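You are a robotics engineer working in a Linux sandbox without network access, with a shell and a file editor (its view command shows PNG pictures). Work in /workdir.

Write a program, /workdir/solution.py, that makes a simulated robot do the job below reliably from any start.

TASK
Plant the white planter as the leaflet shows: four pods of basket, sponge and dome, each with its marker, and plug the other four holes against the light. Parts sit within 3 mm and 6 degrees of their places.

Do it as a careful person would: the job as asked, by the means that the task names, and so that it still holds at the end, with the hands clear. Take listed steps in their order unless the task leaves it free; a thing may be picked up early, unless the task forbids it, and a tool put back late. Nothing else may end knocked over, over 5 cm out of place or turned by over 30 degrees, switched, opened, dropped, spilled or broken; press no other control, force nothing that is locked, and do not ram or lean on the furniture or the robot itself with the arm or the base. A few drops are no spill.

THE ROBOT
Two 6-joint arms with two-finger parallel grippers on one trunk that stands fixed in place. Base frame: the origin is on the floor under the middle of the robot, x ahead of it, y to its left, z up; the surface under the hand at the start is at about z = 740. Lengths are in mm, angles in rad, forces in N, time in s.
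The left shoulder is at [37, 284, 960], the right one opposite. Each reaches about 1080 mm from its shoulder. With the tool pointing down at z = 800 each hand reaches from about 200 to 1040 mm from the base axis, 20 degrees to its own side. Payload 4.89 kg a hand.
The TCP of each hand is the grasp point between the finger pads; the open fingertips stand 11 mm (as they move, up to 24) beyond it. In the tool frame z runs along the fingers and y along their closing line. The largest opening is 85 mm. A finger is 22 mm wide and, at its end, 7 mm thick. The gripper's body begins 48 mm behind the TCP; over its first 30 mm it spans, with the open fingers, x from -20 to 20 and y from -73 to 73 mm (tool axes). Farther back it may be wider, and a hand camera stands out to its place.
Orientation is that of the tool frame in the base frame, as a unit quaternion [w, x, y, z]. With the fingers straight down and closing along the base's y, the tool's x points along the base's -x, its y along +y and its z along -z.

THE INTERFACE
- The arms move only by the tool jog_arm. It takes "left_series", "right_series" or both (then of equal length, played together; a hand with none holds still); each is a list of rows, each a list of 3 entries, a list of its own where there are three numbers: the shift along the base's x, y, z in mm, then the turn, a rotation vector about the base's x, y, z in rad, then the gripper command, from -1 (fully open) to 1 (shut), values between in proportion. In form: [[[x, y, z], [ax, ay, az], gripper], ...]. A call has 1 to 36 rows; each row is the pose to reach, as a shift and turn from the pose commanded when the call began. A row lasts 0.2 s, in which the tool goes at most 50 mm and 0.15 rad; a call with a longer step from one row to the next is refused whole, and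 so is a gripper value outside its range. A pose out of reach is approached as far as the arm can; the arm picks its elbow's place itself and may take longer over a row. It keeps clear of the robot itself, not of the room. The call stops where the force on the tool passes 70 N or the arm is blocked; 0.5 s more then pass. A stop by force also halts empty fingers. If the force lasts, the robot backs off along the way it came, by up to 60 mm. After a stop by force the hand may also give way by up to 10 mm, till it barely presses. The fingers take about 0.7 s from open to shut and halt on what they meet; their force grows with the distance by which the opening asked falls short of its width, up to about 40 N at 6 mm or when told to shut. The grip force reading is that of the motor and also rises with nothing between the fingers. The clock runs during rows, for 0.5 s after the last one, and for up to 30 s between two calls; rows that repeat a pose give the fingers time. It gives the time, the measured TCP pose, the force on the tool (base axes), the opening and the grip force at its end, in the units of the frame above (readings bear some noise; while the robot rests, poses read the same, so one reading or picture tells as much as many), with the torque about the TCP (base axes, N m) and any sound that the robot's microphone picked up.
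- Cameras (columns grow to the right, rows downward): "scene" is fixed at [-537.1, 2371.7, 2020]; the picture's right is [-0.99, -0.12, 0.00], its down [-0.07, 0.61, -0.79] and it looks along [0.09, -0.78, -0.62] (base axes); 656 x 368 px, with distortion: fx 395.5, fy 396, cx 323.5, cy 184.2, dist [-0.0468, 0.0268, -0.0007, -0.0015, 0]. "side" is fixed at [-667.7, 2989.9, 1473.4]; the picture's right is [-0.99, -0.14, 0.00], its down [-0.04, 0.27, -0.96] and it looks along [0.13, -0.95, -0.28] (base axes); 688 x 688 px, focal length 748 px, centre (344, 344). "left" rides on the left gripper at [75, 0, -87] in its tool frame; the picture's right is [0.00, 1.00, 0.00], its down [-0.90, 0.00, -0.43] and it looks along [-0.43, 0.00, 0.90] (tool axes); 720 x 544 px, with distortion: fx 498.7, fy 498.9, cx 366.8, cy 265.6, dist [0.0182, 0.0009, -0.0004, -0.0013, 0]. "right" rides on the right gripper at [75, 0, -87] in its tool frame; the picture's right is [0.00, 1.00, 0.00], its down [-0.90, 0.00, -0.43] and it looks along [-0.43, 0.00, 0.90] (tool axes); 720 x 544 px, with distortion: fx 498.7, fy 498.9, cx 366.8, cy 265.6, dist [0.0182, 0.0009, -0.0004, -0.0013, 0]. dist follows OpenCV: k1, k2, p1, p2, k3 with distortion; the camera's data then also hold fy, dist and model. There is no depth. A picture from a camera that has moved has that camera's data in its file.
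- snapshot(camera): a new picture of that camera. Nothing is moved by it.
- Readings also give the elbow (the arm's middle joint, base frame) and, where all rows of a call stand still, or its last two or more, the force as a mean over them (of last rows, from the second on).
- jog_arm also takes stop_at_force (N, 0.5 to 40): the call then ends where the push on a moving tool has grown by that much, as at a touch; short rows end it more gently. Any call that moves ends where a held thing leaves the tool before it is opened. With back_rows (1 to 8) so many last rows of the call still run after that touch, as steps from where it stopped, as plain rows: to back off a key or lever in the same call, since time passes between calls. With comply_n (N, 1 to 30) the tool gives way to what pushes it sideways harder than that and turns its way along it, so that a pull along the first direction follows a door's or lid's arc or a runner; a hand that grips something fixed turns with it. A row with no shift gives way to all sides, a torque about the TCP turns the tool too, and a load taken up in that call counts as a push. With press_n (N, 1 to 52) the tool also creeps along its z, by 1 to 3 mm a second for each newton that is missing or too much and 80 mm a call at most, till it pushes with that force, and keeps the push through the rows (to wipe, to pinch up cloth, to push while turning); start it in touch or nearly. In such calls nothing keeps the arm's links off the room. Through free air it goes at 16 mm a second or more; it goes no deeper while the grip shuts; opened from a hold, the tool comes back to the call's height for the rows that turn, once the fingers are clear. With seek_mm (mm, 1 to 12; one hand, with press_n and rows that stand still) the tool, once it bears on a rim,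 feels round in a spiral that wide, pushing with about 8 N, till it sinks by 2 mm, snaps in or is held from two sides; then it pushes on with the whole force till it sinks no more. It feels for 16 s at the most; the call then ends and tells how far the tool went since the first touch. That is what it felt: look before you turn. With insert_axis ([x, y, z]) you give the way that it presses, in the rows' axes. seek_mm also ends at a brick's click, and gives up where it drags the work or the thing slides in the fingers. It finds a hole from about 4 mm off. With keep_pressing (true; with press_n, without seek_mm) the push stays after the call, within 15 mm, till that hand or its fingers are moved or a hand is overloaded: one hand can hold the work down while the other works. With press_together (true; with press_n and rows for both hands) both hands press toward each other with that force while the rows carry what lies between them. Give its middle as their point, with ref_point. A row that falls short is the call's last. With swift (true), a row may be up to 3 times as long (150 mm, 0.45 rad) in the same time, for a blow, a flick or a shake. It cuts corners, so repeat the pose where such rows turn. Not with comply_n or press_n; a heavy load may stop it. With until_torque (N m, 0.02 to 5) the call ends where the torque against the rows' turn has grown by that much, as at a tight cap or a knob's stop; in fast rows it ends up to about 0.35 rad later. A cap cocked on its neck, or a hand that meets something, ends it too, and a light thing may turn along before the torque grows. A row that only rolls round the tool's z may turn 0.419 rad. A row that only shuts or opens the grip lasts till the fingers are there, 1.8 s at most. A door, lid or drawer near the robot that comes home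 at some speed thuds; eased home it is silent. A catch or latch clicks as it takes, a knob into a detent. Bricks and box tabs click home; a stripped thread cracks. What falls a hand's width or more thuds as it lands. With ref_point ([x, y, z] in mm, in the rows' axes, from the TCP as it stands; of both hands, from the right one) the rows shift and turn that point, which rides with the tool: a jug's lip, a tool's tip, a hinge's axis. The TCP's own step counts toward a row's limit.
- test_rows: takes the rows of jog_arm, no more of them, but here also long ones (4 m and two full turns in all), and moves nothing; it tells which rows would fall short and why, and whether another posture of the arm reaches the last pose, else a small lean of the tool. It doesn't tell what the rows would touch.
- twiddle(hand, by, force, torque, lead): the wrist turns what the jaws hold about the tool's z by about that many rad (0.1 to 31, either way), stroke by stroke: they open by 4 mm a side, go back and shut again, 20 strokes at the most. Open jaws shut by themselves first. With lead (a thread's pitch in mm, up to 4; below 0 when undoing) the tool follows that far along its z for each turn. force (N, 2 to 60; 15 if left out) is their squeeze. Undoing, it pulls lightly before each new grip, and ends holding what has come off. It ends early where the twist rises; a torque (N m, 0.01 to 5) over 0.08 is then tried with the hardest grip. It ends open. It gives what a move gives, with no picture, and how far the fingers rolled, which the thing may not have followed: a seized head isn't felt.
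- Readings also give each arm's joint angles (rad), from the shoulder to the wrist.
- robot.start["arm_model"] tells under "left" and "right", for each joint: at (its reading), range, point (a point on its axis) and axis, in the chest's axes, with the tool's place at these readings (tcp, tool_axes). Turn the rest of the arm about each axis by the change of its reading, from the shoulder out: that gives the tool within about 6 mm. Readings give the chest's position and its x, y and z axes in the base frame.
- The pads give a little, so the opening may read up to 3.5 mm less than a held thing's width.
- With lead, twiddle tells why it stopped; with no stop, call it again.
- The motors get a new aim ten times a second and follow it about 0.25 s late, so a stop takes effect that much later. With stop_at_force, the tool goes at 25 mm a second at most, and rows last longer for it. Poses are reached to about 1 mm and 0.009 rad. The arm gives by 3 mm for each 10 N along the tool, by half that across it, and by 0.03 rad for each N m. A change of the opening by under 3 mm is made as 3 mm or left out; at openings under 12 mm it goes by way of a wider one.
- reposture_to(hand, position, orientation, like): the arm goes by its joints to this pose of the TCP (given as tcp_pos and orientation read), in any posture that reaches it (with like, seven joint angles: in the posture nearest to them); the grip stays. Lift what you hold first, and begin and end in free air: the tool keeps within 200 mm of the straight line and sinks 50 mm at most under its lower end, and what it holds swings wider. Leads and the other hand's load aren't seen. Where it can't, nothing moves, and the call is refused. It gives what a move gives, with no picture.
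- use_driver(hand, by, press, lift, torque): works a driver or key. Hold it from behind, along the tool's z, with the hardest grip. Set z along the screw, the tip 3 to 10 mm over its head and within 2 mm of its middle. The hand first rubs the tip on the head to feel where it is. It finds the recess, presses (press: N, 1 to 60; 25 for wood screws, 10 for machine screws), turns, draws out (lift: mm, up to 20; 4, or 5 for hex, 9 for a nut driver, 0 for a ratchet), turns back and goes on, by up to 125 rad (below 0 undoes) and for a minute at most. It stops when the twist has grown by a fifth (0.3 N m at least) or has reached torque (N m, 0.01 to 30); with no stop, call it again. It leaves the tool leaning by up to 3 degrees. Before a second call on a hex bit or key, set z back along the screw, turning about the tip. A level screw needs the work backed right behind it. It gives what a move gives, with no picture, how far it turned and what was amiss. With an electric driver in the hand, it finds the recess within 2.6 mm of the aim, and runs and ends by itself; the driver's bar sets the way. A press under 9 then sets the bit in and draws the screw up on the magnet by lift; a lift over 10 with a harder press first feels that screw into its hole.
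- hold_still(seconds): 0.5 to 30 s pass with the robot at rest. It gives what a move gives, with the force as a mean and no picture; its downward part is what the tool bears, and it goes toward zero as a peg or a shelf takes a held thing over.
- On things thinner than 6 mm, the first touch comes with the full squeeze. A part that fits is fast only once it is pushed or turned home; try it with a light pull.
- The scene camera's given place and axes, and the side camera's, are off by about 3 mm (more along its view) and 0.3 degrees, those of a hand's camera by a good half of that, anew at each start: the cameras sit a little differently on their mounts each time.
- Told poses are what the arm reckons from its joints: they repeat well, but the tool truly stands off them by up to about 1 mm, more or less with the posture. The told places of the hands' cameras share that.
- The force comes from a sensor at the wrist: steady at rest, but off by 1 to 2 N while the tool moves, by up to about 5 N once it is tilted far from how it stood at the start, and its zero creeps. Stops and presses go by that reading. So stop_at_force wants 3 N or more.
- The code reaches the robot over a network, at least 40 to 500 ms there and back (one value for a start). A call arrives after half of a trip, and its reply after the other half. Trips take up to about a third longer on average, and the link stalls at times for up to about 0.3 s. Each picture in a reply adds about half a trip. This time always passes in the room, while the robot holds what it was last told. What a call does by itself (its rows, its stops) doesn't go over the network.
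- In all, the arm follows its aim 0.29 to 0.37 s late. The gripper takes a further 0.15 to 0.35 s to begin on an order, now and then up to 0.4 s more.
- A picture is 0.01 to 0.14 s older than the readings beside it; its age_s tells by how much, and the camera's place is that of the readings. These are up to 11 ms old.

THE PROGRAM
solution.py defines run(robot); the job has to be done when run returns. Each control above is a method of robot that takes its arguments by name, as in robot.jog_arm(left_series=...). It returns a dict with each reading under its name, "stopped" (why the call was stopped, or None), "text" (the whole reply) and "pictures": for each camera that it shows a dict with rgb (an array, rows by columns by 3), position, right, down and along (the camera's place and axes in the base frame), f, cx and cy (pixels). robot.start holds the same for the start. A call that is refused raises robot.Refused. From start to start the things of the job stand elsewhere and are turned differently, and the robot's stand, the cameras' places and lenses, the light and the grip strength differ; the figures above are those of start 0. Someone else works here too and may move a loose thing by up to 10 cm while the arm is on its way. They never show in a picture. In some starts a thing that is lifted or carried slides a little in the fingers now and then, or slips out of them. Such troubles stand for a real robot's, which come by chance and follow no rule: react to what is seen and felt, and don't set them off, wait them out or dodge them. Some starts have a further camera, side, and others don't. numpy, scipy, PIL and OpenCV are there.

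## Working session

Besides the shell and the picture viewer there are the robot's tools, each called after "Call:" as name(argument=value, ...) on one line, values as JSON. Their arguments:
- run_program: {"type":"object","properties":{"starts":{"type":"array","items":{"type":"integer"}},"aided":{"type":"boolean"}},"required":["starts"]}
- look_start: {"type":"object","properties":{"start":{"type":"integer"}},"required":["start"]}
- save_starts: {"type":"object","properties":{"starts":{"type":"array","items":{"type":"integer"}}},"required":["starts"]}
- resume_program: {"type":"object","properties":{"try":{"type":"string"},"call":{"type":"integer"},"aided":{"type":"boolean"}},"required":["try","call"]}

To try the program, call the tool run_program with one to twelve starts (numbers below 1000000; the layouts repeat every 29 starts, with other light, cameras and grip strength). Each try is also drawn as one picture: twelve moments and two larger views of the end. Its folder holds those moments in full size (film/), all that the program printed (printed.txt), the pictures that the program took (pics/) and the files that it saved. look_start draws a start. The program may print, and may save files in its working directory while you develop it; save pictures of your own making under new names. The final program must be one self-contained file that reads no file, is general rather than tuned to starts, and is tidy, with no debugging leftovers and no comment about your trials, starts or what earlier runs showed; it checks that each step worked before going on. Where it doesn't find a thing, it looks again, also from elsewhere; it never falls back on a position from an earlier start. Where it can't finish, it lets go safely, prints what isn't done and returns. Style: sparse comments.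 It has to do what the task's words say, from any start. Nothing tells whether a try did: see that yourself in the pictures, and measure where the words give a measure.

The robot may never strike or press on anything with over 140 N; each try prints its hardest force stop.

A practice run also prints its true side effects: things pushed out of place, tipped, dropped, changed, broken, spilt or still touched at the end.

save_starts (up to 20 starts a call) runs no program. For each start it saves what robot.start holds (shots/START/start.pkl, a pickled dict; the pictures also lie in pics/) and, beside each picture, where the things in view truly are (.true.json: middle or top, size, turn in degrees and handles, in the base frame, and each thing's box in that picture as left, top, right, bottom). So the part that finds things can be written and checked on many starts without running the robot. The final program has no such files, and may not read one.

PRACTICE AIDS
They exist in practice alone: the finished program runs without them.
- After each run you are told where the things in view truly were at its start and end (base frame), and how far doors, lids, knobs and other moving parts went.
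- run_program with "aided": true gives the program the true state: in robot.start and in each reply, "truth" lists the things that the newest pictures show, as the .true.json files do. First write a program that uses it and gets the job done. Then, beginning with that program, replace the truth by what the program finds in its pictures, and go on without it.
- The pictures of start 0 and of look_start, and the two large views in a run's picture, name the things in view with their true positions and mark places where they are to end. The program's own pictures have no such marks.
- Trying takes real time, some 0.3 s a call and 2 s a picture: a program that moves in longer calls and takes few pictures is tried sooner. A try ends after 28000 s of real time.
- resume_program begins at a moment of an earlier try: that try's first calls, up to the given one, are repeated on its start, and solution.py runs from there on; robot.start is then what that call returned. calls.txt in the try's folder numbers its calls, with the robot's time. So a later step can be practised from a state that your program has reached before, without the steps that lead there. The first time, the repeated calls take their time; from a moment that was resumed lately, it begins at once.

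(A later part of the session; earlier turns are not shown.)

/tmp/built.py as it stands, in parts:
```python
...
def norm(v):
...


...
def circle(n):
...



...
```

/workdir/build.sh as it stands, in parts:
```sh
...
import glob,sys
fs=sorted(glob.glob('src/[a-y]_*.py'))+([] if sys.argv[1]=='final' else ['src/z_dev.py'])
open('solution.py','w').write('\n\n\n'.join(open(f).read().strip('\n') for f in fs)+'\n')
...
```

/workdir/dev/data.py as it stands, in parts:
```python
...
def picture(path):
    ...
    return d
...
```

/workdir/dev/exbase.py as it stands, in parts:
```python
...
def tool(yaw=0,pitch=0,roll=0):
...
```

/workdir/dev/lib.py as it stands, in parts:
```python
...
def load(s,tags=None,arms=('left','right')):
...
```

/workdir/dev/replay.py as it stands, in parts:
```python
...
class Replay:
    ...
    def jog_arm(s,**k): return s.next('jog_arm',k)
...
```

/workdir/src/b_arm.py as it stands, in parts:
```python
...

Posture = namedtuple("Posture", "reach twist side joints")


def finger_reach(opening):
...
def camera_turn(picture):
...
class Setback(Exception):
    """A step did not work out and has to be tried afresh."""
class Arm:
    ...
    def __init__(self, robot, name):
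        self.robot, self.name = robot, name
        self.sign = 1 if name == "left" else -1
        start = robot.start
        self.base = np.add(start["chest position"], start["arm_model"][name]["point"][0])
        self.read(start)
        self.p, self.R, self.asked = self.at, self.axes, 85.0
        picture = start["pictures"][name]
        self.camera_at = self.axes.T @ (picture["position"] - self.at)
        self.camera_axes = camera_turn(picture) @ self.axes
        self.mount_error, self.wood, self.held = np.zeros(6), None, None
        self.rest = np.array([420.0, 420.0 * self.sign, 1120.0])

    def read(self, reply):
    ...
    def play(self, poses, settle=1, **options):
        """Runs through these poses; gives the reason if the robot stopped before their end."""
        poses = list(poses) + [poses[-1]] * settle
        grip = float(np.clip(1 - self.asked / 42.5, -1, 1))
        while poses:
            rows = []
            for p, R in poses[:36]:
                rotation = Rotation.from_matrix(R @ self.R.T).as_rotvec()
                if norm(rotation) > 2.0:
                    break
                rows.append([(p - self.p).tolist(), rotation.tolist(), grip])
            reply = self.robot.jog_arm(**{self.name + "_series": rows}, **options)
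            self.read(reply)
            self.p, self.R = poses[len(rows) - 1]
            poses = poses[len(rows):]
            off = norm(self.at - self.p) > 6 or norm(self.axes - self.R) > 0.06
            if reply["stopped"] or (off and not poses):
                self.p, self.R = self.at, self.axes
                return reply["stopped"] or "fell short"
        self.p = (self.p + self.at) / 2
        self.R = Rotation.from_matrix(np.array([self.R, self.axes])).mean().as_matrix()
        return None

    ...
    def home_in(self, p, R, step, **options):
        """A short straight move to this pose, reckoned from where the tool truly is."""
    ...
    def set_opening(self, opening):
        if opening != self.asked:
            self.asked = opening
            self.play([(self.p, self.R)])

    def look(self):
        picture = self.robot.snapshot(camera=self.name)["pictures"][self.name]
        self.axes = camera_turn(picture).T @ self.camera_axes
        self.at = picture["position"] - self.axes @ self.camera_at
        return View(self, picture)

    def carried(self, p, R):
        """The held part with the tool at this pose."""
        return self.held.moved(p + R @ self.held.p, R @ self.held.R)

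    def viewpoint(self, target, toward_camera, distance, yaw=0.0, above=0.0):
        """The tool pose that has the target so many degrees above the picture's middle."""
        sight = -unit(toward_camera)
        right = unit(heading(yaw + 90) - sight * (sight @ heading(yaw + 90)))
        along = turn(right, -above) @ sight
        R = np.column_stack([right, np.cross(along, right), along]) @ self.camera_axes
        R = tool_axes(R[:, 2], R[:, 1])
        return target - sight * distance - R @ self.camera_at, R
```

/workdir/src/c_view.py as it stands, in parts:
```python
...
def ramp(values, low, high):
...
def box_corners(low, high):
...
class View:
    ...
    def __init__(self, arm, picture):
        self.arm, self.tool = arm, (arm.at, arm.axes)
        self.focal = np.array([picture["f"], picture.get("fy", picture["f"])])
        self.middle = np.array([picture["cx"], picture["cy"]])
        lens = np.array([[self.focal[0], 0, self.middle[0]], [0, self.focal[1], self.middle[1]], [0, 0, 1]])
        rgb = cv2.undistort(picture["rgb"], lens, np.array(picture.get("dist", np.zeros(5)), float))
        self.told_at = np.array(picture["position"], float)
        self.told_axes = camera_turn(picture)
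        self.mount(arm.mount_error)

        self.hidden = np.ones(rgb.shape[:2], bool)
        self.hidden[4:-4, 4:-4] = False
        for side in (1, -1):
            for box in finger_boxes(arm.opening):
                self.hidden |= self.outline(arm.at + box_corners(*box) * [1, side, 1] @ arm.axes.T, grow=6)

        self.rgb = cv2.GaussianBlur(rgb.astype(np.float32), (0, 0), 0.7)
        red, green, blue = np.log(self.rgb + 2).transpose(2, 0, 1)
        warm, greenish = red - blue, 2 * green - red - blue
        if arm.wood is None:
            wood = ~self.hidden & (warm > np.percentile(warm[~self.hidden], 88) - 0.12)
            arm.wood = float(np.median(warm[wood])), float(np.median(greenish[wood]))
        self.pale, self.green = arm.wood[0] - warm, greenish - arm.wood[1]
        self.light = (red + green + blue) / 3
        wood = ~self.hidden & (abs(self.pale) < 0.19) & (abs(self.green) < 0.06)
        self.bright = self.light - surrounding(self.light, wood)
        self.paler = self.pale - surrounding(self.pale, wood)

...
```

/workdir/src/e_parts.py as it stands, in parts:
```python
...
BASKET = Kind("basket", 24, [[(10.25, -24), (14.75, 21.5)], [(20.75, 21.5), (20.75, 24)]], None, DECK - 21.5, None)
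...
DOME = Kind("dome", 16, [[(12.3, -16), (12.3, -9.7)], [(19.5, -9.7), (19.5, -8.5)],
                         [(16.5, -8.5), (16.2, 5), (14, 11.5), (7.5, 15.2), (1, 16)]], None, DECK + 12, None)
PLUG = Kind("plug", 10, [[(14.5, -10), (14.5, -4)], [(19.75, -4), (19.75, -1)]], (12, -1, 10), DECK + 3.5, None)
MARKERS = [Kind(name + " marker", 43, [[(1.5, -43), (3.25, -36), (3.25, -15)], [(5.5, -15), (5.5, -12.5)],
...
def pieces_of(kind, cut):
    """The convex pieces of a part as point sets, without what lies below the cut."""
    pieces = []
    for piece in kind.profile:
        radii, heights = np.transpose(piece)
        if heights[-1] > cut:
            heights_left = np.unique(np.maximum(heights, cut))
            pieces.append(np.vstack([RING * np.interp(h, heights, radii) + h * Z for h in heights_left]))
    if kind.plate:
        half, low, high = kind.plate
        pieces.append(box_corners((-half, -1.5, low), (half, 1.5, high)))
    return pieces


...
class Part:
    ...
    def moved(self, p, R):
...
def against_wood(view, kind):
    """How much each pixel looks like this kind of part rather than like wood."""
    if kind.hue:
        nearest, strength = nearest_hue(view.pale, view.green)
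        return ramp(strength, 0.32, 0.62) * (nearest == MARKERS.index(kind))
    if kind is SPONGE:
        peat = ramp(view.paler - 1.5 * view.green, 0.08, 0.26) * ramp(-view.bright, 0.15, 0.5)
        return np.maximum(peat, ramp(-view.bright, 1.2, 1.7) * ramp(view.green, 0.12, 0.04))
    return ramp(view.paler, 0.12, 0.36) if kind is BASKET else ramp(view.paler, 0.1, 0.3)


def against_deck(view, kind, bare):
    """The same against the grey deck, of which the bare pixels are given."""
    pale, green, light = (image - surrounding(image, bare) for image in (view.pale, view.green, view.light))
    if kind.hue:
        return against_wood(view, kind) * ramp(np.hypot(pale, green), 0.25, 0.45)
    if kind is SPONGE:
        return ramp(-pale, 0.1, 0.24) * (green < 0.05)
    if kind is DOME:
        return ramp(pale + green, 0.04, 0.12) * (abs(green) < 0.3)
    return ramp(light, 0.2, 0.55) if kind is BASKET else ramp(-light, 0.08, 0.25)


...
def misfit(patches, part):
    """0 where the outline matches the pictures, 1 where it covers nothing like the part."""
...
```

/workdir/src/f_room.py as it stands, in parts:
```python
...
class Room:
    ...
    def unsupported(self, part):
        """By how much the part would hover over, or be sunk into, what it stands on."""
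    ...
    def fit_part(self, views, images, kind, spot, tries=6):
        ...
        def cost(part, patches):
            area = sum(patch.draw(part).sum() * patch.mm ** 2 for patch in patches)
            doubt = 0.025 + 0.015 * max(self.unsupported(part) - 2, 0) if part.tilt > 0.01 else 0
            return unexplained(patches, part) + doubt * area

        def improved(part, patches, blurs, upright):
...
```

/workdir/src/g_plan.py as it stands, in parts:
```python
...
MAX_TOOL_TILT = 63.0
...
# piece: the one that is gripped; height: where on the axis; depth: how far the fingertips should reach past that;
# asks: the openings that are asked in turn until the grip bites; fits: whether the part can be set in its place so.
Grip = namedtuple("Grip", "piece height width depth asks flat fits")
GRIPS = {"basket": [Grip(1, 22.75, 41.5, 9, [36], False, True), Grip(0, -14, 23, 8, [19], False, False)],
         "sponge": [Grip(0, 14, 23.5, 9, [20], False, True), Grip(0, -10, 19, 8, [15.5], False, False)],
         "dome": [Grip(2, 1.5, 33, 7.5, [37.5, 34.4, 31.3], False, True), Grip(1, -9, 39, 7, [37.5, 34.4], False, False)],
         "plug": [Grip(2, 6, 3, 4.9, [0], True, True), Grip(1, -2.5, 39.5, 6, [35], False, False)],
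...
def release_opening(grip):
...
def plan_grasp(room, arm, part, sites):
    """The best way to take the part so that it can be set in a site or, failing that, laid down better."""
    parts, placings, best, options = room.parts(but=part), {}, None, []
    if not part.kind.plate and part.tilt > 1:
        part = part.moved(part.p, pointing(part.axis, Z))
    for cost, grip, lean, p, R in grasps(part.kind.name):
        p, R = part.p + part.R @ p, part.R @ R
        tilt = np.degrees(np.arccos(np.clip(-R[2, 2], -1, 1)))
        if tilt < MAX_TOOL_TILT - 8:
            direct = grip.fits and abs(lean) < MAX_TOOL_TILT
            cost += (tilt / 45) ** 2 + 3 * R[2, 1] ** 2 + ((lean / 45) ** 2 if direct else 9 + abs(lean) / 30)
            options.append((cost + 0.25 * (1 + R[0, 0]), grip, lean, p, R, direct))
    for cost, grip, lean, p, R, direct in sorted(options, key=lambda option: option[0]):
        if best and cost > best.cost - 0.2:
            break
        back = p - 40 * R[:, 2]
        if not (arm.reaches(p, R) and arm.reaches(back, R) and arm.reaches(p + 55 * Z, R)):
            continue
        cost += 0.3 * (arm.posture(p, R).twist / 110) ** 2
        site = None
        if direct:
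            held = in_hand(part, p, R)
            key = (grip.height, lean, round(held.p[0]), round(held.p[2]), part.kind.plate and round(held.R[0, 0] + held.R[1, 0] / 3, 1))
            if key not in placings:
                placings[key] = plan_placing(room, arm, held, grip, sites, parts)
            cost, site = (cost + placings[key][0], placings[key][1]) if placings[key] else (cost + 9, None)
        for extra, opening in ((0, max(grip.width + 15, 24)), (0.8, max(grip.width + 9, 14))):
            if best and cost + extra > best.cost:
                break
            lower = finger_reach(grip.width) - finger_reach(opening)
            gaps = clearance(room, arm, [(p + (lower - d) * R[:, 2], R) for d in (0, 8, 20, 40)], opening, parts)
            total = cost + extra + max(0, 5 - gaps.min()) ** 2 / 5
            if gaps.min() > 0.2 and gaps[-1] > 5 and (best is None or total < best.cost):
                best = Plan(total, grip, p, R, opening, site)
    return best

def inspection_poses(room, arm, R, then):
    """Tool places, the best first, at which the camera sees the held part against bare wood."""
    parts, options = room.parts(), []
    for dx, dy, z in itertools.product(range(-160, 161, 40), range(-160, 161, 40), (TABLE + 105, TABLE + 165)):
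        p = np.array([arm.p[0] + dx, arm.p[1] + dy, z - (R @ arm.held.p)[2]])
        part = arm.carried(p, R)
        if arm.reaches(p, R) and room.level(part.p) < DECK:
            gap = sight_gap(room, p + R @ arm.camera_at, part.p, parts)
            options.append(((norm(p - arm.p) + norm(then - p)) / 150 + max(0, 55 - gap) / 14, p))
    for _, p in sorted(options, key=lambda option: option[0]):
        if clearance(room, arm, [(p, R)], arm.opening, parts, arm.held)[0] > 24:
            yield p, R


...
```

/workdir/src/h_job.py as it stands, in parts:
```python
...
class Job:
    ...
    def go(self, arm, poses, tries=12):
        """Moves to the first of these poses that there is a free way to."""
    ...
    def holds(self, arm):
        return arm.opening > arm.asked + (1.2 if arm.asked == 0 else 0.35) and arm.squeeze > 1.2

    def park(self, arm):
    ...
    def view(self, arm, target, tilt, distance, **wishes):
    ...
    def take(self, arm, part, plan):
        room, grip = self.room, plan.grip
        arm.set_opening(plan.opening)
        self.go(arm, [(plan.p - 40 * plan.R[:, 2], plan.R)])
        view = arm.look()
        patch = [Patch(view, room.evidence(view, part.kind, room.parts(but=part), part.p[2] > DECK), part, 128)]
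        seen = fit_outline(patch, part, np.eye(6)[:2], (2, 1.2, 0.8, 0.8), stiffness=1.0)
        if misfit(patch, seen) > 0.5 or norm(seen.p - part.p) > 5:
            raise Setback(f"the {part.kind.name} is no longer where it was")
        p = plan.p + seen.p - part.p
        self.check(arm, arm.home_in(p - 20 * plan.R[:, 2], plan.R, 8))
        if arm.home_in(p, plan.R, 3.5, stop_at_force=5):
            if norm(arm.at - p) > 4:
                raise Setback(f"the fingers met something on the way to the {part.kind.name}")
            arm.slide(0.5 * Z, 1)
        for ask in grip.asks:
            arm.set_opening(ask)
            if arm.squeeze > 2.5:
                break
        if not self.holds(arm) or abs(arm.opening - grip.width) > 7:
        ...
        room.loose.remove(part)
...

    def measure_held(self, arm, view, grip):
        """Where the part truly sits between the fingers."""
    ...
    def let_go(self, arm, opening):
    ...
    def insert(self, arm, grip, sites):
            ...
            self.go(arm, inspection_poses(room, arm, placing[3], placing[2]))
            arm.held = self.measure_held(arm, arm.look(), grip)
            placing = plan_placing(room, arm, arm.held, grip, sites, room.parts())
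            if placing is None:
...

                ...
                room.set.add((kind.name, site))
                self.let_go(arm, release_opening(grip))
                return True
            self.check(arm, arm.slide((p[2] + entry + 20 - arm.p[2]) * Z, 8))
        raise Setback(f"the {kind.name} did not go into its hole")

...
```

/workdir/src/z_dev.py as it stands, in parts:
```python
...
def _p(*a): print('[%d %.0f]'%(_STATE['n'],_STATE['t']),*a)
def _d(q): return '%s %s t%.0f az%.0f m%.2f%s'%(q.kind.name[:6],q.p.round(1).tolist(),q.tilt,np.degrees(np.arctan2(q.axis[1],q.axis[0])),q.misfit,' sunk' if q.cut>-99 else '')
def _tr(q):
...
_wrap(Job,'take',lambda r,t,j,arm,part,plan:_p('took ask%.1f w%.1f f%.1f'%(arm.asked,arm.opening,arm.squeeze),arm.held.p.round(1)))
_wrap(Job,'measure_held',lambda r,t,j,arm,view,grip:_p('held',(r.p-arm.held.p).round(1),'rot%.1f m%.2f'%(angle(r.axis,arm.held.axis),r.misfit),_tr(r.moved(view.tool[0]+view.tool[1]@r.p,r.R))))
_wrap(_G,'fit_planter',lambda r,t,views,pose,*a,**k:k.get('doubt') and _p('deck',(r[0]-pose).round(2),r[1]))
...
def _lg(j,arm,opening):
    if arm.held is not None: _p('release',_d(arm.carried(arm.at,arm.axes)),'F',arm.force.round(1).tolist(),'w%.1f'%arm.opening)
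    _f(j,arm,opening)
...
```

```bash
cd /workdir; python - <<'E'
import re
def sub(f,a,b,n=1):
    s=open(f).read(); assert a in s,(f,a); open(f,'w').write(s.replace(a,b) if n==0 else s.replace(a,b,n))
f='src/b_arm.py'
sub(f,'''Posture = namedtuple("Posture", "reach twist side joints")
''','''Posture = namedtuple("Posture", "reach twist side joints")
CAMERA_AT = np.array([75.0, 0.0, -87.3])
''')
sub(f,'''        picture = start["pictures"][name]
        self.camera_at = self.axes.T @ (picture["position"] - self.at)
        self.camera_axes = camera_turn(picture) @ self.axes
''','''        self.camera_axes = camera_turn(start["pictures"][name]) @ self.axes
''')
sub(f,'''        self.at = picture["position"] - self.axes @ self.camera_at
''','')
sub(f,'R @ self.camera_at, R','R @ CAMERA_AT, R')
sub(f,'''            reply = self.robot.jog_arm(**{self.name + "_series": rows}, **options)
''','''            try:
                reply = self.robot.jog_arm(**{self.name + "_series": rows}, **options)
            except self.robot.Refused as refusal:
                raise Setback(f"a move was refused: {refusal}") from None
''')
sub(f,'''            self.asked = opening
            self.play([(self.p, self.R)])
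''','''            self.asked = opening
            if self.play([(self.p, self.R)]):
                self.play([(self.p, self.R)])

    def set_gap(self, gap):
        """Brings the empty fingers to this very opening; they move in coarse steps, so it may take a few goes."""
        for correction in (0, 0.4, -0.4, 0.8, -0.8):
            self.set_opening(gap + correction)
            if abs(self.opening - gap) < 0.4:
                break
            self.set_opening(gap + 6)
        self.asked = self.opening
''')
f='src/c_view.py'
sub(f,'self.told_at = np.array(picture["position"], float)','self.told_at = arm.at + arm.axes @ CAMERA_AT')
f='src/e_parts.py'
sub(f,'[[(14.5, -10), (14.5, -4)], [(19.75, -4), (19.75, -1)]], (12, -1, 10)','[[(13.5, -10), (13.5, -2.6)], [(19.4, -2.6), (19.4, -1)]], (12.5, -1, 9.5)')
sub(f,'''        pieces.append(box_corners((-half, -1.5, low), (half, 1.5, high)))
''','''        arch = [[half * x, side, low + (high - low) * y] for x, y, _ in circle(16)[:9] for side in (-1.2, 1.2)]
        pieces.append(np.array(arch) if kind is PLUG else box_corners((-half, -1.5, low), (half, 1.5, high)))
''')
sub(f,'''    return ramp(view.paler, 0.12, 0.36) if kind is BASKET else ramp(view.paler, 0.1, 0.3)
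''','''    if kind is PLUG:
        return np.maximum(ramp(view.paler, 0.12, 0.36), ramp(-view.bright, 1.3, 1.8))
    return ramp(view.paler, 0.12, 0.36) if kind is BASKET else ramp(view.paler, 0.1, 0.3)
''')
sub(f,'''    if kind is DOME:
        return ramp(pale + green, 0.04, 0.12) * (abs(green) < 0.3)
    return ramp(light, 0.2, 0.55) if kind is BASKET else ramp(-light, 0.08, 0.25)
''','''    if kind is PLUG:
        return ramp(-light, 0.08, 0.3)
    return ramp(light, 0.2, 0.55) * (np.hypot(pale, green) < 0.4)
''')
f='src/f_room.py'
sub(f,'''            doubt = 0.025 + 0.015 * max(self.unsupported(part) - 2, 0) if part.tilt > 0.01 else 0
''','''            doubt = 0.025 + 0.015 * max(self.unsupported(part) - 2, 0) if part.tilt > 0.01 else 0
            doubt += 0.06 * (0.01 < part.tilt < 12)
''')
f='src/g_plan.py'
sub(f,'arm.camera_at','CAMERA_AT')
sub(f,'''# asks: the openings that are asked in turn until the grip bites; fits: whether the part can be set in its place so.
''','''# asks: the openings that are asked in turn until the grip bites; fits: whether the part can be set in its place so.
# The thin dome may crack when the fingers close on it, so they are set to its width and pushed down over it.
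''')
sub(f,'Grip(2, 1.5, 33, 7.5, [37.5, 34.4, 31.3], False, True)','Grip(2, 1.5, 32.65, 7, [], False, True)')
sub(f,'''        if tilt < MAX_TOOL_TILT - 8:
            direct = grip.fits and abs(lean) < MAX_TOOL_TILT
            cost += (tilt / 45) ** 2''','''        if tilt < (MAX_TOOL_TILT - 8 if grip.asks else 23):
            direct = grip.fits and abs(lean) < MAX_TOOL_TILT
            cost += (tilt / (45 if grip.asks else 20)) ** 2''')
sub(f,'''        for extra, opening in ((0, max(grip.width + 15, 24)), (0.8, max(grip.width + 9, 14))):
''','''        openings = ((0, max(grip.width + 15, 24)), (0.8, max(grip.width + 9, 14))) if grip.asks else ((0, grip.width),)
        for extra, opening in openings:
''')
f='src/h_job.py'
sub(f,'''        return arm.opening > arm.asked + (1.2 if arm.asked == 0 else 0.35) and arm.squeeze > 1.2
''','''        return arm.squeeze > 0.35 and (arm.asked > 0 or arm.opening > 1.2)
''')
sub(f,'''        arm.set_opening(plan.opening)
        self.go(''','''        (arm.set_opening if grip.asks else arm.set_gap)(plan.opening)
        self.go(''')
sub(f,'''        if arm.home_in(p, plan.R, 3.5, stop_at_force=5):
            if norm(arm.at - p) > 4:''','''        if arm.home_in(p, plan.R, 3.5 if grip.asks else 2, stop_at_force=5 if grip.asks else 8):
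            if norm(arm.at - p) > (4 if grip.asks else 6):''')
sub(f,"if misfit(patch, seen) > 0.5 or","if misfit(patch, seen) > 0.7 or")
sub(f,'''            arm.held = self.measure_held(arm, arm.look(), grip)
''','''            self.measure_held(arm, arm.look(), grip)
''')
sub(f,'''                self.let_go(arm, release_opening(grip))
                return True''','''                self.let_go(arm, release_opening(grip))
                arm.look()
                return True''')
f='src/z_dev.py'
sub(f,"""_tr(r.moved(view.tool[0]+view.tool[1]@r.p,r.R))))""","""_inh(arm,view)))
def _inh(arm,view):
    T=_STATE['truth']
    if not T: return ''
    T=T['things'] if isinstance(T,dict) else T
    q=arm.carried(*view.tool); c=[t for t in T if q.kind.name.split()[0] in t['name'] and 'board' not in t['name']]
    if not c: return ''
    t=min(c,key=lambda t:norm(q.p-t['centre'])); return '| true-prior(tool) %s t%d/%.0f'%(((t['centre']-q.p)@view.tool[1]).round(1).tolist(),t['tilt'],q.tilt)""")
sub(f,"""_p('release',_d(arm.carried(arm.at,arm.axes)),""","""_p('release',_d(arm.carried(arm.at,arm.axes)),""")
E
./build.sh; python -c "
import json;print(json.load(open('/workdir/shots/100/pics/000_right.true.json')) if 0 else '')"; ls shots | head -3; ls shots/100 shots/100/pics 2>/dev/null
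```

```text
1519 solution.py

0
1
10
```

Call:
run_program(starts=[0,1], aided=true)

```text
start 0: the program ran to its end; ended at 1229 s after 561 calls; force stops 0; side effects: none; picture: runs/022_start0/film.png
truly, at the start (base frame, mm): white planter middle [622.0, -27.0, 787.0], turned -92.0 degrees; pod basket middle [514.0, 239.0, 773.0], turned -110.0 degrees; sown peat sponge middle [517.0, 385.0, 750.0], turned 177.0 degrees; pod dome middle [495.0, -172.0, 756.0], turned 31.0 degrees; hole plug middle [529.0, -290.0, 759.0], turned 65.0 degrees; basil marker middle [551.0, -384.0, 794.0], turned -90.0 degrees; pod basket middle [632.0, 217.0, 773.0], turned -109.0 degrees; sown peat sponge middle [690.0, 382.0, 750.0], turned -22.0 degrees; pod dome middle [602.0, -252.0, 765.0], turned 154.0 degrees; hole plug middle [623.0, -317.0, 759.0], turned -65.0 degrees; dill marker middle [623.0, -384.0, 794.0], turned -90.0 degrees; pod basket middle [702.0, 213.0, 773.0], turned -102.0 degrees; sown peat sponge middle [695.0, 326.0, 768.0], turned -90.0 degrees; pod dome middle [695.0, -244.0, 765.0], turned -90.0 degrees; hole plug middle [695.0, -317.0, 759.0], turned -40.0 degrees; thyme marker middle [695.0, -384.0, 794.0], turned -90.0 degrees
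truly, at the end (base frame, mm): white planter middle [622.0, -27.0, 787.0], turned -92.0 degrees; pod basket middle [596.0, 93.0, 810.0], turned -122.0 degrees; sown peat sponge middle [651.0, -125.0, 807.0], turned 23.0 degrees; pod dome middle [589.0, -50.0, 844.0], turned 53.0 degrees; pod basket middle [589.0, -50.0, 810.0], turned -138.0 degrees; sown peat sponge middle [656.0, 19.0, 807.0], turned -158.0 degrees; pod dome middle [650.0, -125.0, 844.0], turned 141.0 degrees; pod basket middle [657.0, 19.0, 810.0], turned -124.0 degrees; sown peat sponge middle [597.0, 93.0, 807.0], turned -108.0 degrees; pod dome middle [656.0, 20.0, 844.0], turned -50.0 degrees; hole plug middle [653.0, -53.0, 835.0], turned 88.0 degrees; pod basket middle [650.0, -125.0, 810.0], turned 34.0 degrees; sown peat sponge middle [589.0, -49.0, 807.0], turned 120.0 degrees; pod dome middle [596.0, 94.0, 844.0], turned 14.0 degrees; hole plug middle [585.0, -122.0, 835.0], turned 88.0 degrees; mint marker middle [648.0, -156.0, 847.0], turned 87.0 degrees
rue d[-0.3, -0.3, 0.0] t0 y0
[430 0] plan c0.6 w3 open24 tool tilt 0 lean 0 twist 1 site 5 0.3s
[437 961] took ask0.0 w2.4 f34.0 [-0.4  0.  26.2]
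[439 0] held [-0.2  0.   0.2] rot0.2 m0.03 | true-prior(tool) [-0.1, -0.1, 0.2] t1/0
[441 0] deck [-0.15  0.56  0.03] 87
[443 974] release plug [652.9, -53.0, 835.4] t0 az78 m0.00 F [0.1, -0.8, -0.1] w2.4
[450 0] examine plug [766.9, -317.6, 759.0] t0 az0 m0.07  | true d[-0.1, -0.6, 0.0] t0 y-15
[450 0] plan c2.1 w3 open14 tool tilt 10 lean 10 twist -11 site 6 0.2s
[457 1003] took ask0.0 w2.4 f34.4 [ 1.7 -0.  27.7]
[459 0] held [-0.3  0.  -0.1] rot0.4 m0.03 | true-prior(tool) [0.3, -0.1, -0.5] t0/0
[461 0] deck [0.23 0.38 0.04] 53
[463 1017] release plug [585.7, -122.2, 835.9] t0 az-98 m0.00 F [0.0, 0.2, 0.2] w2.4
[475 0] examine basil  [551.2, -384.1, 794.0] t0 az0 m0.07 sunk  | true d[0.2, -0.1, 0.0] t0 y-90
[475 0] plan c1.0 w3 open24 tool tilt 0 lean 0 twist 102 site 0 0.5s
[483 1062] took ask0.0 w2.7 f34.1 [ 0.3  0.  49.9]
[485 0] held [-1.1 -0.1  2. ] rot1.4 m0.47 | true-prior(tool) [0.1, 0.3, 0.0] t0/0
[487 0] deck [ 0.4   0.25 -0.02] 91
[489 1075] release basil  [594.9, 62.8, 847.6] t0 az180 m0.00 F [-0.3, -0.3, -0.6] w2.7
[496 0] examine dill m [623.1, -384.4, 794.0] t0 az0 m0.10 sunk  | true d[0.1, -0.4, 0.0] t0 y-90
[496 0] plan c1.1 w3 open24 tool tilt 0 lean 0 twist 101 site 3 0.5s
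[504 1109] took ask0.0 w2.7 f34.7 [-0.3  0.  48.9]
[506 0] held [-1.3 -0.   2.5] rot1.7 m0.48 | true-prior(tool) [0.1, -0.3, 0.0] t0/0
[508 0] deck [-0.16  0.24 -0.03] 89
[510 1122] release dill m [655.4, -12.1, 846.9] t0 az69 m0.00 F [-0.2, -0.1, -0.2] w2.7
[517 0] examine thyme  [695.2, -384.1, 794.0] t0 az0 m0.09 sunk  | true d[0.2, -0.1, 0.0] t0 y-90
[517 0] plan c1.0 w3 open24 tool tilt 0 lean 0 twist -82 site 4 0.3s
[524 1150] took ask0.0 w2.7 f34.7 [-0.5  0.  49.9]
[527 0] held [-1.8  0.   0.5] rot3.9 m0.27 | true-prior(tool) [0.4, 0.4, 0.3] t0/0
[529 0] deck [0.75 0.36 0.  ] 94
[531 1167] release thyme  [588.6, -81.1, 847.6] t0 az135 m0.00 F [0.3, -0.7, -0.5] w2.7
[538 0] examine mint m [767.4, -384.2, 794.0] t0 az0 m0.12 sunk  | true d[0.4, -0.2, 0.0] t0 y-90
[538 0] plan c1.1 w3 open24 tool tilt 0 lean 0 twist -82 site 7 0.5s
[545 1195] took ask0.0 w2.7 f34.8 [ 0.4  0.  49.4]
[548 0] held [-1.4 -0.   1.4] rot0.5 m0.50 | true-prior(tool) [-0.4, 0.3, -0.2] t0/0
[550 0] deck [0.12 0.32 0.03] 52
[552 1211] release mint m [648.8, -155.7, 847.1] t0 az133 m0.00 F [0.3, -0.3, -0.8] w2.7
[561 1229] end real 601s cpu 110s

start 1: the program ran to its end; ended at 1624 s after 726 calls; force stops 0; side effects: none; picture: runs/022_start1/film.png
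truly, at the start (base frame, mm): white planter middle [546.0, 10.0, 787.0], turned -81.0 degrees; pod basket middle [359.0, 188.0, 755.0], turned -42.0 degrees; sown peat sponge middle [449.0, 360.0, 768.0], turned -55.0 degrees; pod basket middle [473.0, 251.0, 773.0], turned -90.0 degrees; sown peat sponge middle [488.0, 382.0, 750.0], turned -157.0 degrees; pod dome middle [479.0, -260.0, 765.0], turned -91.0 degrees; pod basket middle [545.0, 251.0, 773.0], turned -90.0 degrees; sown peat sponge middle [545.0, 326.0, 768.0], turned -90.0 degrees; pod dome middle [551.0, -233.0, 765.0], turned -69.0 degrees; hole plug middle [549.0, -334.0, 759.0], turned -41.0 degrees; thyme marker middle [547.0, -401.0, 794.0], turned -91.0 degrees; pod basket middle [617.0, 251.0, 773.0], turned -90.0 degrees; sown peat sponge middle [617.0, 326.0, 768.0], turned -90.0 degrees; pod dome middle [623.0, -263.0, 765.0], turned -91.0 degrees; hole plug middle [621.0, -336.0, 759.0], turned -16.0 degrees; mint marker middle [619.0, -403.0, 794.0], turned -91.0 degrees
truly, at the end (base frame, mm): white planter middle [546.0, 10.0, 787.0], turned -81.0 degrees; pod basket middle [593.0, -79.0, 810.0], turned -15.0 degrees; sown peat sponge middle [496.0, 122.0, 807.0], turned -79.0 degrees; pod dome middle [569.0, 62.0, 844.0], turned 19.0 degrees; pod basket middle [495.0, 123.0, 810.0], turned -89.0 degrees; sown peat sponge middle [498.0, 450.0, 750.0], turned -89.0 degrees; pod dome middle [519.0, -19.0, 844.0], turned -67.0 degrees; pod basket middle [570.0, 62.0, 810.0], turned -111.0 degrees; sown peat sponge middle [570.0, 61.0, 807.0], turned -110.0 degrees; pod dome middle [593.0, -80.0, 844.0], turned -45.0 degrees; hole plug middle [582.0, -9.0, 835.0], turned 100.0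 degrees; thyme marker middle [524.0, -50.0, 847.0], turned 100.0 degrees; pod basket middle [520.0, -19.0, 810.0], turned -123.0 degrees; sown peat sponge middle [520.0, -20.0, 807.0], turned -126.0 degrees; pod dome middle [496.0, 123.0, 844.0], turned -52.0 degrees; mint marker middle [599.0, -110.0, 847.0], turned -80.0 degrees
 0.0] t0 y-41
[588 0] plan c1.2 w3 open24 tool tilt 0 lean 0 twist -30 site 5 0.3s
[595 1336] took ask0.0 w2.5 f37.2 [-4.8  0.  25.3]
[598 0] held [ 0.2 -0.   0. ] rot0.5 m0.06 | true-prior(tool) [0.3, -0.0, -0.2] t0/0
[600 0] deck [-0.25 -0.24 -0.01] 61
[602 1352] release plug [581.9, -9.0, 835.6] t0 az-105 m0.00 F [0.8, 0.0, -0.1] w2.5
[609 0] examine plug [620.1, -336.7, 759.0] t0 az0 m0.10  | true d[-0.9, -0.7, 0.0] t0 y-16
[609 0] plan c2.2 w3 open14 tool tilt 10 lean 10 twist -10 site 6 0.4s
[616 1383] took ask0.0 w2.5 f37.0 [ 1.6 -0.  27.4]
[618 0] held [-0.1 -0.1  0.1] rot0.1 m0.03 | true-prior(tool) [-0.2, -0.3, -0.3] t0/0
[620 0] deck [0.16 0.05 0.02] 69
[622 1397] release plug [530.7, -90.5, 835.4] t0 az-164 m0.00 F [-0.2, 0.1, -1.0] w2.5
[635 0] examine basil  [403.3, -397.5, 794.0] t0 az0 m0.10 sunk  | true d[-0.7, 0.5, 0.0] t0 y-91
[635 0] plan c1.1 w3 open24 tool tilt 0 lean 0 twist 108 site 0 0.6s
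[644 1445] took ask0.0 w2.8 f37.8 [ 0.3  0.1 49.7]
[646 0] held [-1.1 -0.4  2. ] rot0.9 m0.45 | true-prior(tool) [-0.0, 0.2, -0.4] t0/0
[648 0] deck [-0.09  0.11  0.01] 86
[650 1458] release basil  [500.3, 91.9, 847.2] t0 az135 m0.00 F [0.5, -0.1, -0.7] w2.8
[658 0] examine dill m [475.2, -399.4, 794.0] t0 az0 m0.11 sunk  | true d[-0.8, 0.6, 0.0] t0 y-91
[658 0] plan c1.2 w3 open24 tool tilt 0 lean 0 twist 105 site 3 0.6s
[667 1497] took ask0.0 w2.8 f37.8 [-0.3 -0.2 49.4]
[669 0] held [-1.7  0.1  1.7] rot0.8 m0.48 | true-prior(tool) [0.1, 0.2, -0.1] t0/0
[671 0] deck [-0.54  0.02  0.06] 87
[673 1510] release dill m [575.0, 31.0, 847.2] t1 az130 m0.00 F [0.8, 0.0, 0.2] w2.8
[681 0] examine thyme  [547.0, -401.2, 794.0] t0 az0 m0.08 sunk  | true d[-0.0, -0.2, 0.0] t0 y-91
[681 0] plan c1.1 w3 open24 tool tilt 0 lean 0 twist -78 site 4 0.6s
[688 1540] took ask0.0 w2.8 f38.0 [ 0.4 -0.  49.5]
[691 0] held [-1.  -0.1 -0.4] rot2.8 m0.27 | true-prior(tool) [-0.2, -0.6, -0.1] t0/0
[693 0] deck [ 0.14  0.39 -0.06] 90
[695 1558] release thyme  [524.2, -50.3, 847.2] t0 az142 m0.00 F [0.4, -0.6, -0.3] w2.8
[703 0] examine mint m [618.9, -403.3, 794.0] t0 az0 m0.14 sunk  | true d[-0.1, -0.3, 0.0] t0 y-91
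[703 0] plan c1.3 w3 open24 tool tilt 10 lean 10 twist 96 site 7 0.5s
[711 1593] took ask0.0 w2.8 f37.7 [-5.5 -0.1 49.2]
[713 0] held [-2.3 -0.2 -1.5] rot3.4 m1.00 | true-prior(tool) [-1.0, 0.1, 0.3] t0/0
[715 0] deck [-0.39  0.11 -0.02] 42
[717 1606] release mint m [598.2, -111.6, 847.3] t0 az28 m0.00 F [1.6, -1.1, -0.2] w2.8
[726 1624] end real 716s cpu 129s
```

View /workdir/runs/022_start0/film.png

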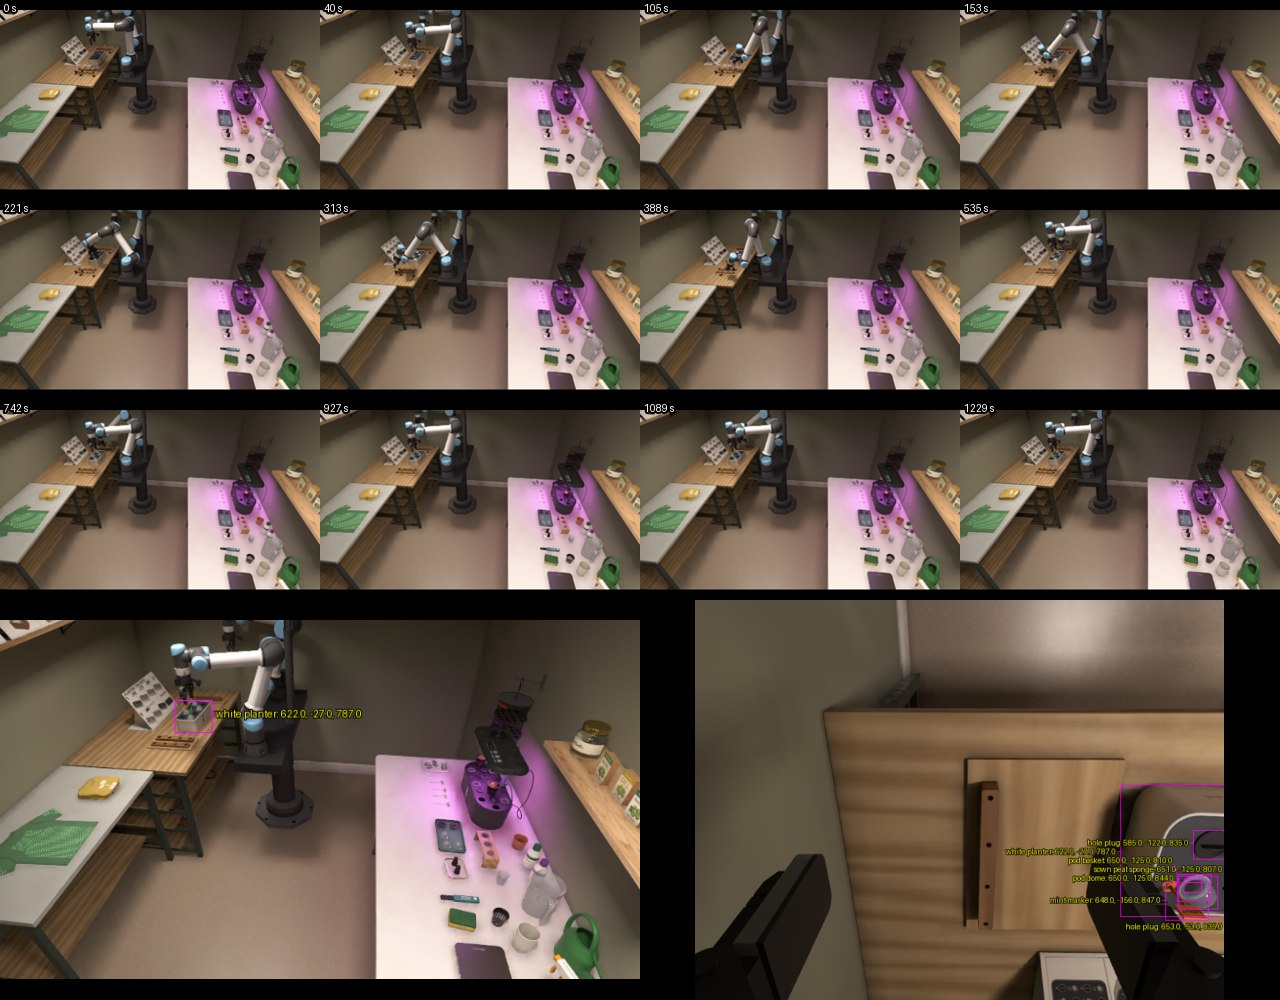

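```bash
cd /workdir; grep -v "deck\|plan " runs/022_start1/printed.txt | cut -c1-190 | head -90; grep "Trying\|stopped\|heard" runs/022_start0/printed.txt | cut -c1-150
```

```text
[16 0] calibrate [545.9  10.4 -80.6] [ 0.2  1.6 -1.2] dict_values([0, 3, 4, 7])
[23 0] scan right [ 513. -326.  -91.] basi(402,-398 t0 m0.19) dill(475,-399 t0 m0.28) thym(547,-401 t0 m0.17) mint(618,-403 t0 m0.24) dome(621,-263 t0 m0.09) plug(399,-305 t0 m0.06) plug(476
[30 0] calibrate [546.4  10.4 -80.6] [0.6 0.4 1.5] dict_values([0, 3, 4, 7])
[37 0] scan left [508. 285. -90.] bask(472,250 t0 m0.09) bask(617,250 t0 m0.10) bask(545,250 t0 m0.11) bask(358,188 t77 m0.10) spon(616,325 t0 m0.20) spon(487,381 t82 m0.19) spon(544,325 t0 
[41 0] examine basket [472.9, 251.5, 773.0] t0 az0 m0.08 sunk  | true d[-0.1, 0.5, 0.0] t0 y-90
[48 122] took ask36.0 w41.7 f25.1 [-0.2 -0.  37.1]
[50 0] held [-1.2 -0.3  2.1] rot0.3 m0.11 | true-prior(tool) [-1.1, -0.3, -0.2] t0/0
[54 134] release basket [496.7, 122.1, 819.7] t0 az-132 m0.00 F [-0.3, 0.3, 0.8] w40.0
[61 0] examine basket [544.7, 251.4, 773.0] t0 az0 m0.05 sunk  | true d[-0.3, 0.4, 0.0] t0 y-90
[68 161] took ask36.0 w41.7 f25.0 [ 0.3  0.  36.9]
[70 0] held [-2.  -0.4  3. ] rot0.1 m0.14 | true-prior(tool) [-0.8, -0.4, 0.1] t0/0
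[74 173] release basket [570.2, 62.9, 819.8] t0 az149 m0.00 F [-0.1, 0.1, 0.3] w41.7
[81 0] examine basket [616.5, 251.6, 773.0] t0 az0 m0.05 sunk  | true d[122.5, 128.6, -37.0] t0 y-89
[88 202] took ask36.0 w41.7 f25.0 [ 0.1 -0.2 36.6]
[90 0] held [-1.7 -0.6 -0.2] rot0.3 m0.05 | true-prior(tool) [24.2, -175.8, 34.1] t0/0
[94 215] release basket [519.5, -19.6, 820.8] t0 az56 m0.00 F [-0.8, 0.1, -0.3] w41.7
[102 0] examine basket [358.4, 187.4, 755.3] t76 az-141 m0.09  | true d[-0.6, -0.6, 0.3] t77 y-42
[110 255] took ask36.0 w41.7 f24.9 [-18.   -0.1  28.5]
[112 0] held [-1.6 -0.4  1.1] rot2.1 m0.03 | true-prior(tool) [-0.8, -0.4, 1.1] t1/0
[116 269] release basket [593.7, -79.8, 826.0] t0 az90 m0.00 F [-3.1, 2.2, 0.9] w41.7
[128 0] examine sponge [448.9, 360.5, 768.0] t0 az0 m0.11  | true d[-0.1, 0.5, 0.0] t0 y-55
[135 314] took ask20.0 w22.7 f7.9 [-0.   0.  29.7]
[137 0] held [-0.1 -0.4 -1.3] rot0.9 m0.40 | true-prior(tool) [-0.4, 0.2, -0.3] t0/0
[141 324] release sponge [496.8, 122.3, 829.5] t0 az86 m0.00 F [-0.5, 0.9, 0.2] w22.7
[148 0] examine sponge [544.6, 325.7, 768.0] t0 az0 m0.21 sunk  | true d[-0.4, -0.3, 0.0] t0 y-90
[155 353] took ask20.0 w22.7 f6.6 [ 0.4  0.1 29.7]
[157 0] held [-1.1 -0.1 -0.9] rot1.6 m0.33 | true-prior(tool) [-1.5, -0.9, 0.1] t0/0
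[161 363] release sponge [570.2, 61.9, 829.8] t0 az-134 m0.00 F [-0.6, 1.1, 0.9] w22.7
[168 0] examine sponge [616.3, 325.6, 768.0] t0 az0 m0.19 sunk  | true d[128.3, -56.4, 18.0] t84 y-157
[175 391] took ask20.0 w22.7 f7.5 [-0.6 -0.  29.5]
[177 0] held [-0.6  0.  -0.9] rot1.6 m0.28 | true-prior(tool) [-5.6, -147.6, 38.1] t0/0
[181 402] release sponge [519.6, -19.1, 830.5] t0 az26 m0.00 F [-0.3, 0.1, 1.3] w22.7
[189 0] examine sponge [488.1, 382.3, 750.2] t83 az97 m0.10  | true d[0.1, 0.3, 0.2] t84 y-157
[197 438] took ask20.0 w22.7 f7.8 [ 4.2 -0.  31.3]
[199 444]    stopped: stopped in row 7 (left hand): the held thing left the tool; the commanded pose is now the 
Trying again: the sponge slipped out of the fingers
[199 444] release sponge [539.6, 435.4, 844.7] t0 az-125 m0.00 F [-1.5, -0.8, 0.6] w19.6
[207 0] scan left [508. 286. -90.] spon(541,457 t87 m0.17)
[211 0] examine sponge [541.5, 457.8, 749.2] t83 az173 m0.14  | true d[0.5, -0.2, -0.8] t84 y-96
[218 492] took ask20.0 w22.7 f6.8 [-14.5  -0.   20.7]
[220 497] release sponge [527.4, 449.8, 752.3] t81 az180 m0.00 F [-0.8, 0.4, 1.1] w22.7
[226 0] examine sponge [527.0, 449.8, 749.5] t85 az-178 m0.11  | true d[-0.0, -0.2, -0.5] t84 y-90
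[233 526] took ask20.0 w22.7 f8.7 [-14.3   0.1  20.8]
[235 531] release sponge [497.8, 449.7, 751.4] t80 az-180 m0.00 F [-0.6, 0.5, 0.1] w22.7
[241 0] examine sponge [498.5, 448.4, 748.9] t82 az-179 m0.13  | true d[0.5, 0.4, -1.1] t84 y-90
[248 561] took ask20.0 w22.7 f7.8 [-13.2   0.   20.7]
[250 565] release sponge [498.0, 450.3, 751.0] t84 az180 m0.00 F [-0.4, -0.1, 0.4] w22.7
[256 0] examine sponge [498.9, 450.0, 749.3] t83 az179 m0.13  | true d[0.9, 0.0, -0.7] t84 y-90
[263 595] took ask20.0 w22.7 f6.6 [-13.9   0.   20.8]
[265 600] release sponge [498.6, 449.8, 750.8] t84 az180 m0.00 F [-0.2, 1.0, 0.5] w22.7
[271 0] examine sponge [499.2, 450.0, 749.0] t82 az-179 m0.13  | true d[1.2, 0.0, -1.0] t84 y-90
[278 630] took ask20.0 w22.7 f8.5 [-13.2  -0.1  20. ]
[280 635] release sponge [497.4, 450.3, 751.9] t80 az180 m0.00 F [-0.2, 0.2, 0.8] w22.7
[286 0] examine sponge [497.5, 449.9, 748.9] t82 az-179 m0.14  | true d[0.5, -0.1, -1.1] t84 y-90
[293 666] took ask20.0 w22.7 f7.5 [-13.6   0.   20.4]
[295 670] release sponge [498.1, 450.5, 752.1] t80 az180 m0.00 F [-1.0, 0.7, 1.0] w22.7
[301 0] examine sponge [499.7, 450.1, 749.0] t84 az179 m0.13  | true d[0.7, 0.1, -1.0] t84 y-91
[308 700] took ask20.0 w22.7 f7.8 [-14.2  -0.1  20.9]
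[310 704] release sponge [497.7, 450.7, 751.3] t84 az180 m0.00 F [-1.0, 0.5, 0.4] w22.7
[316 0] examine sponge [498.1, 450.0, 749.1] t84 az180 m0.13  | true d[0.1, -0.0, -0.9] t84 y-90
[323 735] took ask20.0 w22.7 f6.5 [-13.8   0.   20.3]
[325 739] release sponge [497.9, 449.9, 750.4] t84 az180 m0.00 F [-0.6, 0.1, 0.3] w22.7
[331 0] examine sponge [498.6, 449.8, 748.9] t82 az-179 m0.14  | true d[0.6, -0.2, -1.1] t84 y-89
[338 770] took ask20.0 w22.7 f8.3 [-12.8   0.   20.5]
[340 775] release sponge [498.1, 450.2, 751.3] t84 az-180 m0.00 F [-1.2, -0.1, 1.0] w22.7
[346 0] examine sponge [499.0, 450.1, 748.9] t83 az-179 m0.13  | true d[1.0, 0.1, -1.1] t84 y-89
[353 805] took ask20.0 w22.7 f8.2 [-13.4   0.1  20.7]
[355 810] release sponge [497.9, 450.2, 752.1] t80 az-180 m0.00 F [-1.3, 0.4, -0.1] w22.7
[361 0] examine sponge [499.4, 450.6, 749.1] t83 az-179 m0.13  | true d[0.4, -0.4, -0.9] t84 y-89
[368 840] took ask20.0 w22.7 f7.0 [-13.5  -0.1  20.3]
[370 844] release sponge [498.1, 450.0, 751.3] t84 az180 m0.00 F [-1.2, -0.3, 0.6] w22.7
[381 0] examine dome [478.4, -259.8, 765.0] t0 az0 m0.13  | true d[-0.6, 0.2, 0.0] t0 y-91
[387 887] took ask32.5 w33.3 f2.0 [-0.3  0.  19.4]
[389 0] held [ 0.2 -0.  -0.9] rot0.9 m0.14 | true-prior(tool) [-0.5, 0.1, 0.4] t0/0
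[393 898] release dome [518.3, -19.6, 844.6] t0 az-154 m0.00 F [0.7, -0.2, -0.2] w33.3
[400 0] examine dome [550.1, -233.5, 765.0] t0 az0 m0.14  | true d[-0.9, -0.5, 0.0] t0 y-69
Trying again: the dome was not gripped
[422 0] scan right [ 512. -325.  -91.] basi(402,-397 t0 m0.17) dill(475,-399 t0 m0.24) thym(547,-401 t0 m0.14) mint(618,-402 t0 m0.21) plug(399,-304 t0 m0.06) plug(476,-332 t0 m0.08) dome(62
[426 0] examine dome [550.4, -233.5, 765.0] t0 az0 m0.19  | true d[-0.6, -0.5, 0.0] t0 y-69
[432 982]    stopped: stopped in row 11 (right hand): the force on the tool changed by as much as was asked; the
[434 986] took ask32.5 w33.3 f1.6 [ 0.6  0.  24.7]
[436 0] held [-0.1  0.  -3.2] rot0.3 m0.13 | true-prior(tool) [-1.0, -0.1, -2.4] t0/0
[440 997] release dome [593.7, -79.8, 844.0] t0 az-99 m0.00 F [0.3, -0.5, -0.2] w33.3
[447 0] examine dome [622.3, -262.8, 765.0] t0 az0 m0.04  | true d[-0.7, 0.2, 0.0] t0 y-91
Trying again: the dome was not gripped
[469 0] scan right [ 512. -325.  -91.] basi(403,-398 t0 m0.17) dill(475,-399 t0 m0.23) thym(547,-401 t0 m0.15) mint(618,-402 t0 m0.20) plug(399,-304 t0 m0.06) plug(476,-332 t0 m0.08) dome(62
[473 0] examine dome [622.2, -263.2, 765.0] t0 az0 m0.11  | true d[-0.8, -0.2, 0.0] t0 y-91
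[479 1080] took ask32.5 w33.3 f2.2 [ 0.7 -0.  19.5]
[481 0] held [-0.3 -0.  -0.9] rot0.5 m0.23 | true-prior(tool) [-1.0, 0.2, -0.1] t0/0
[485 1094] release dome [495.6, 122.7, 844.5] t0 az14 m0.00 F [0.6, -0.1, -0.3] w33.3
[151 333]    stopped: stopped in row 2 (left hand): the held thing left the tool; the commanded pose is now the 
Trying again: the dome was not gripped
[336 725]    stopped: stopped in row 9 (right hand): the force on the tool changed by as much as was asked; the 
[352 760]    stopped: stopped in row 7 (right hand): the held thing left the tool; the commanded pose is now the
[352 760]    heard:  thud
Trying again: the plug slipped out of the fingers
[401 876]    stopped: stopped in row 8 (right hand): the force on the tool changed by as much as was asked; the 
[408 889]    stopped: stopped in row 8 (right hand): the force on the tool changed by as much as was asked; the 
[415 902]    stopped: stopped in row 8 (right hand): the force on the tool changed by as much as was asked; the 
Trying again: the plug did not go into its hole
[418 913]    stopped: stopped in row 10 (right hand): the force on the tool changed by as much as was asked; the
```

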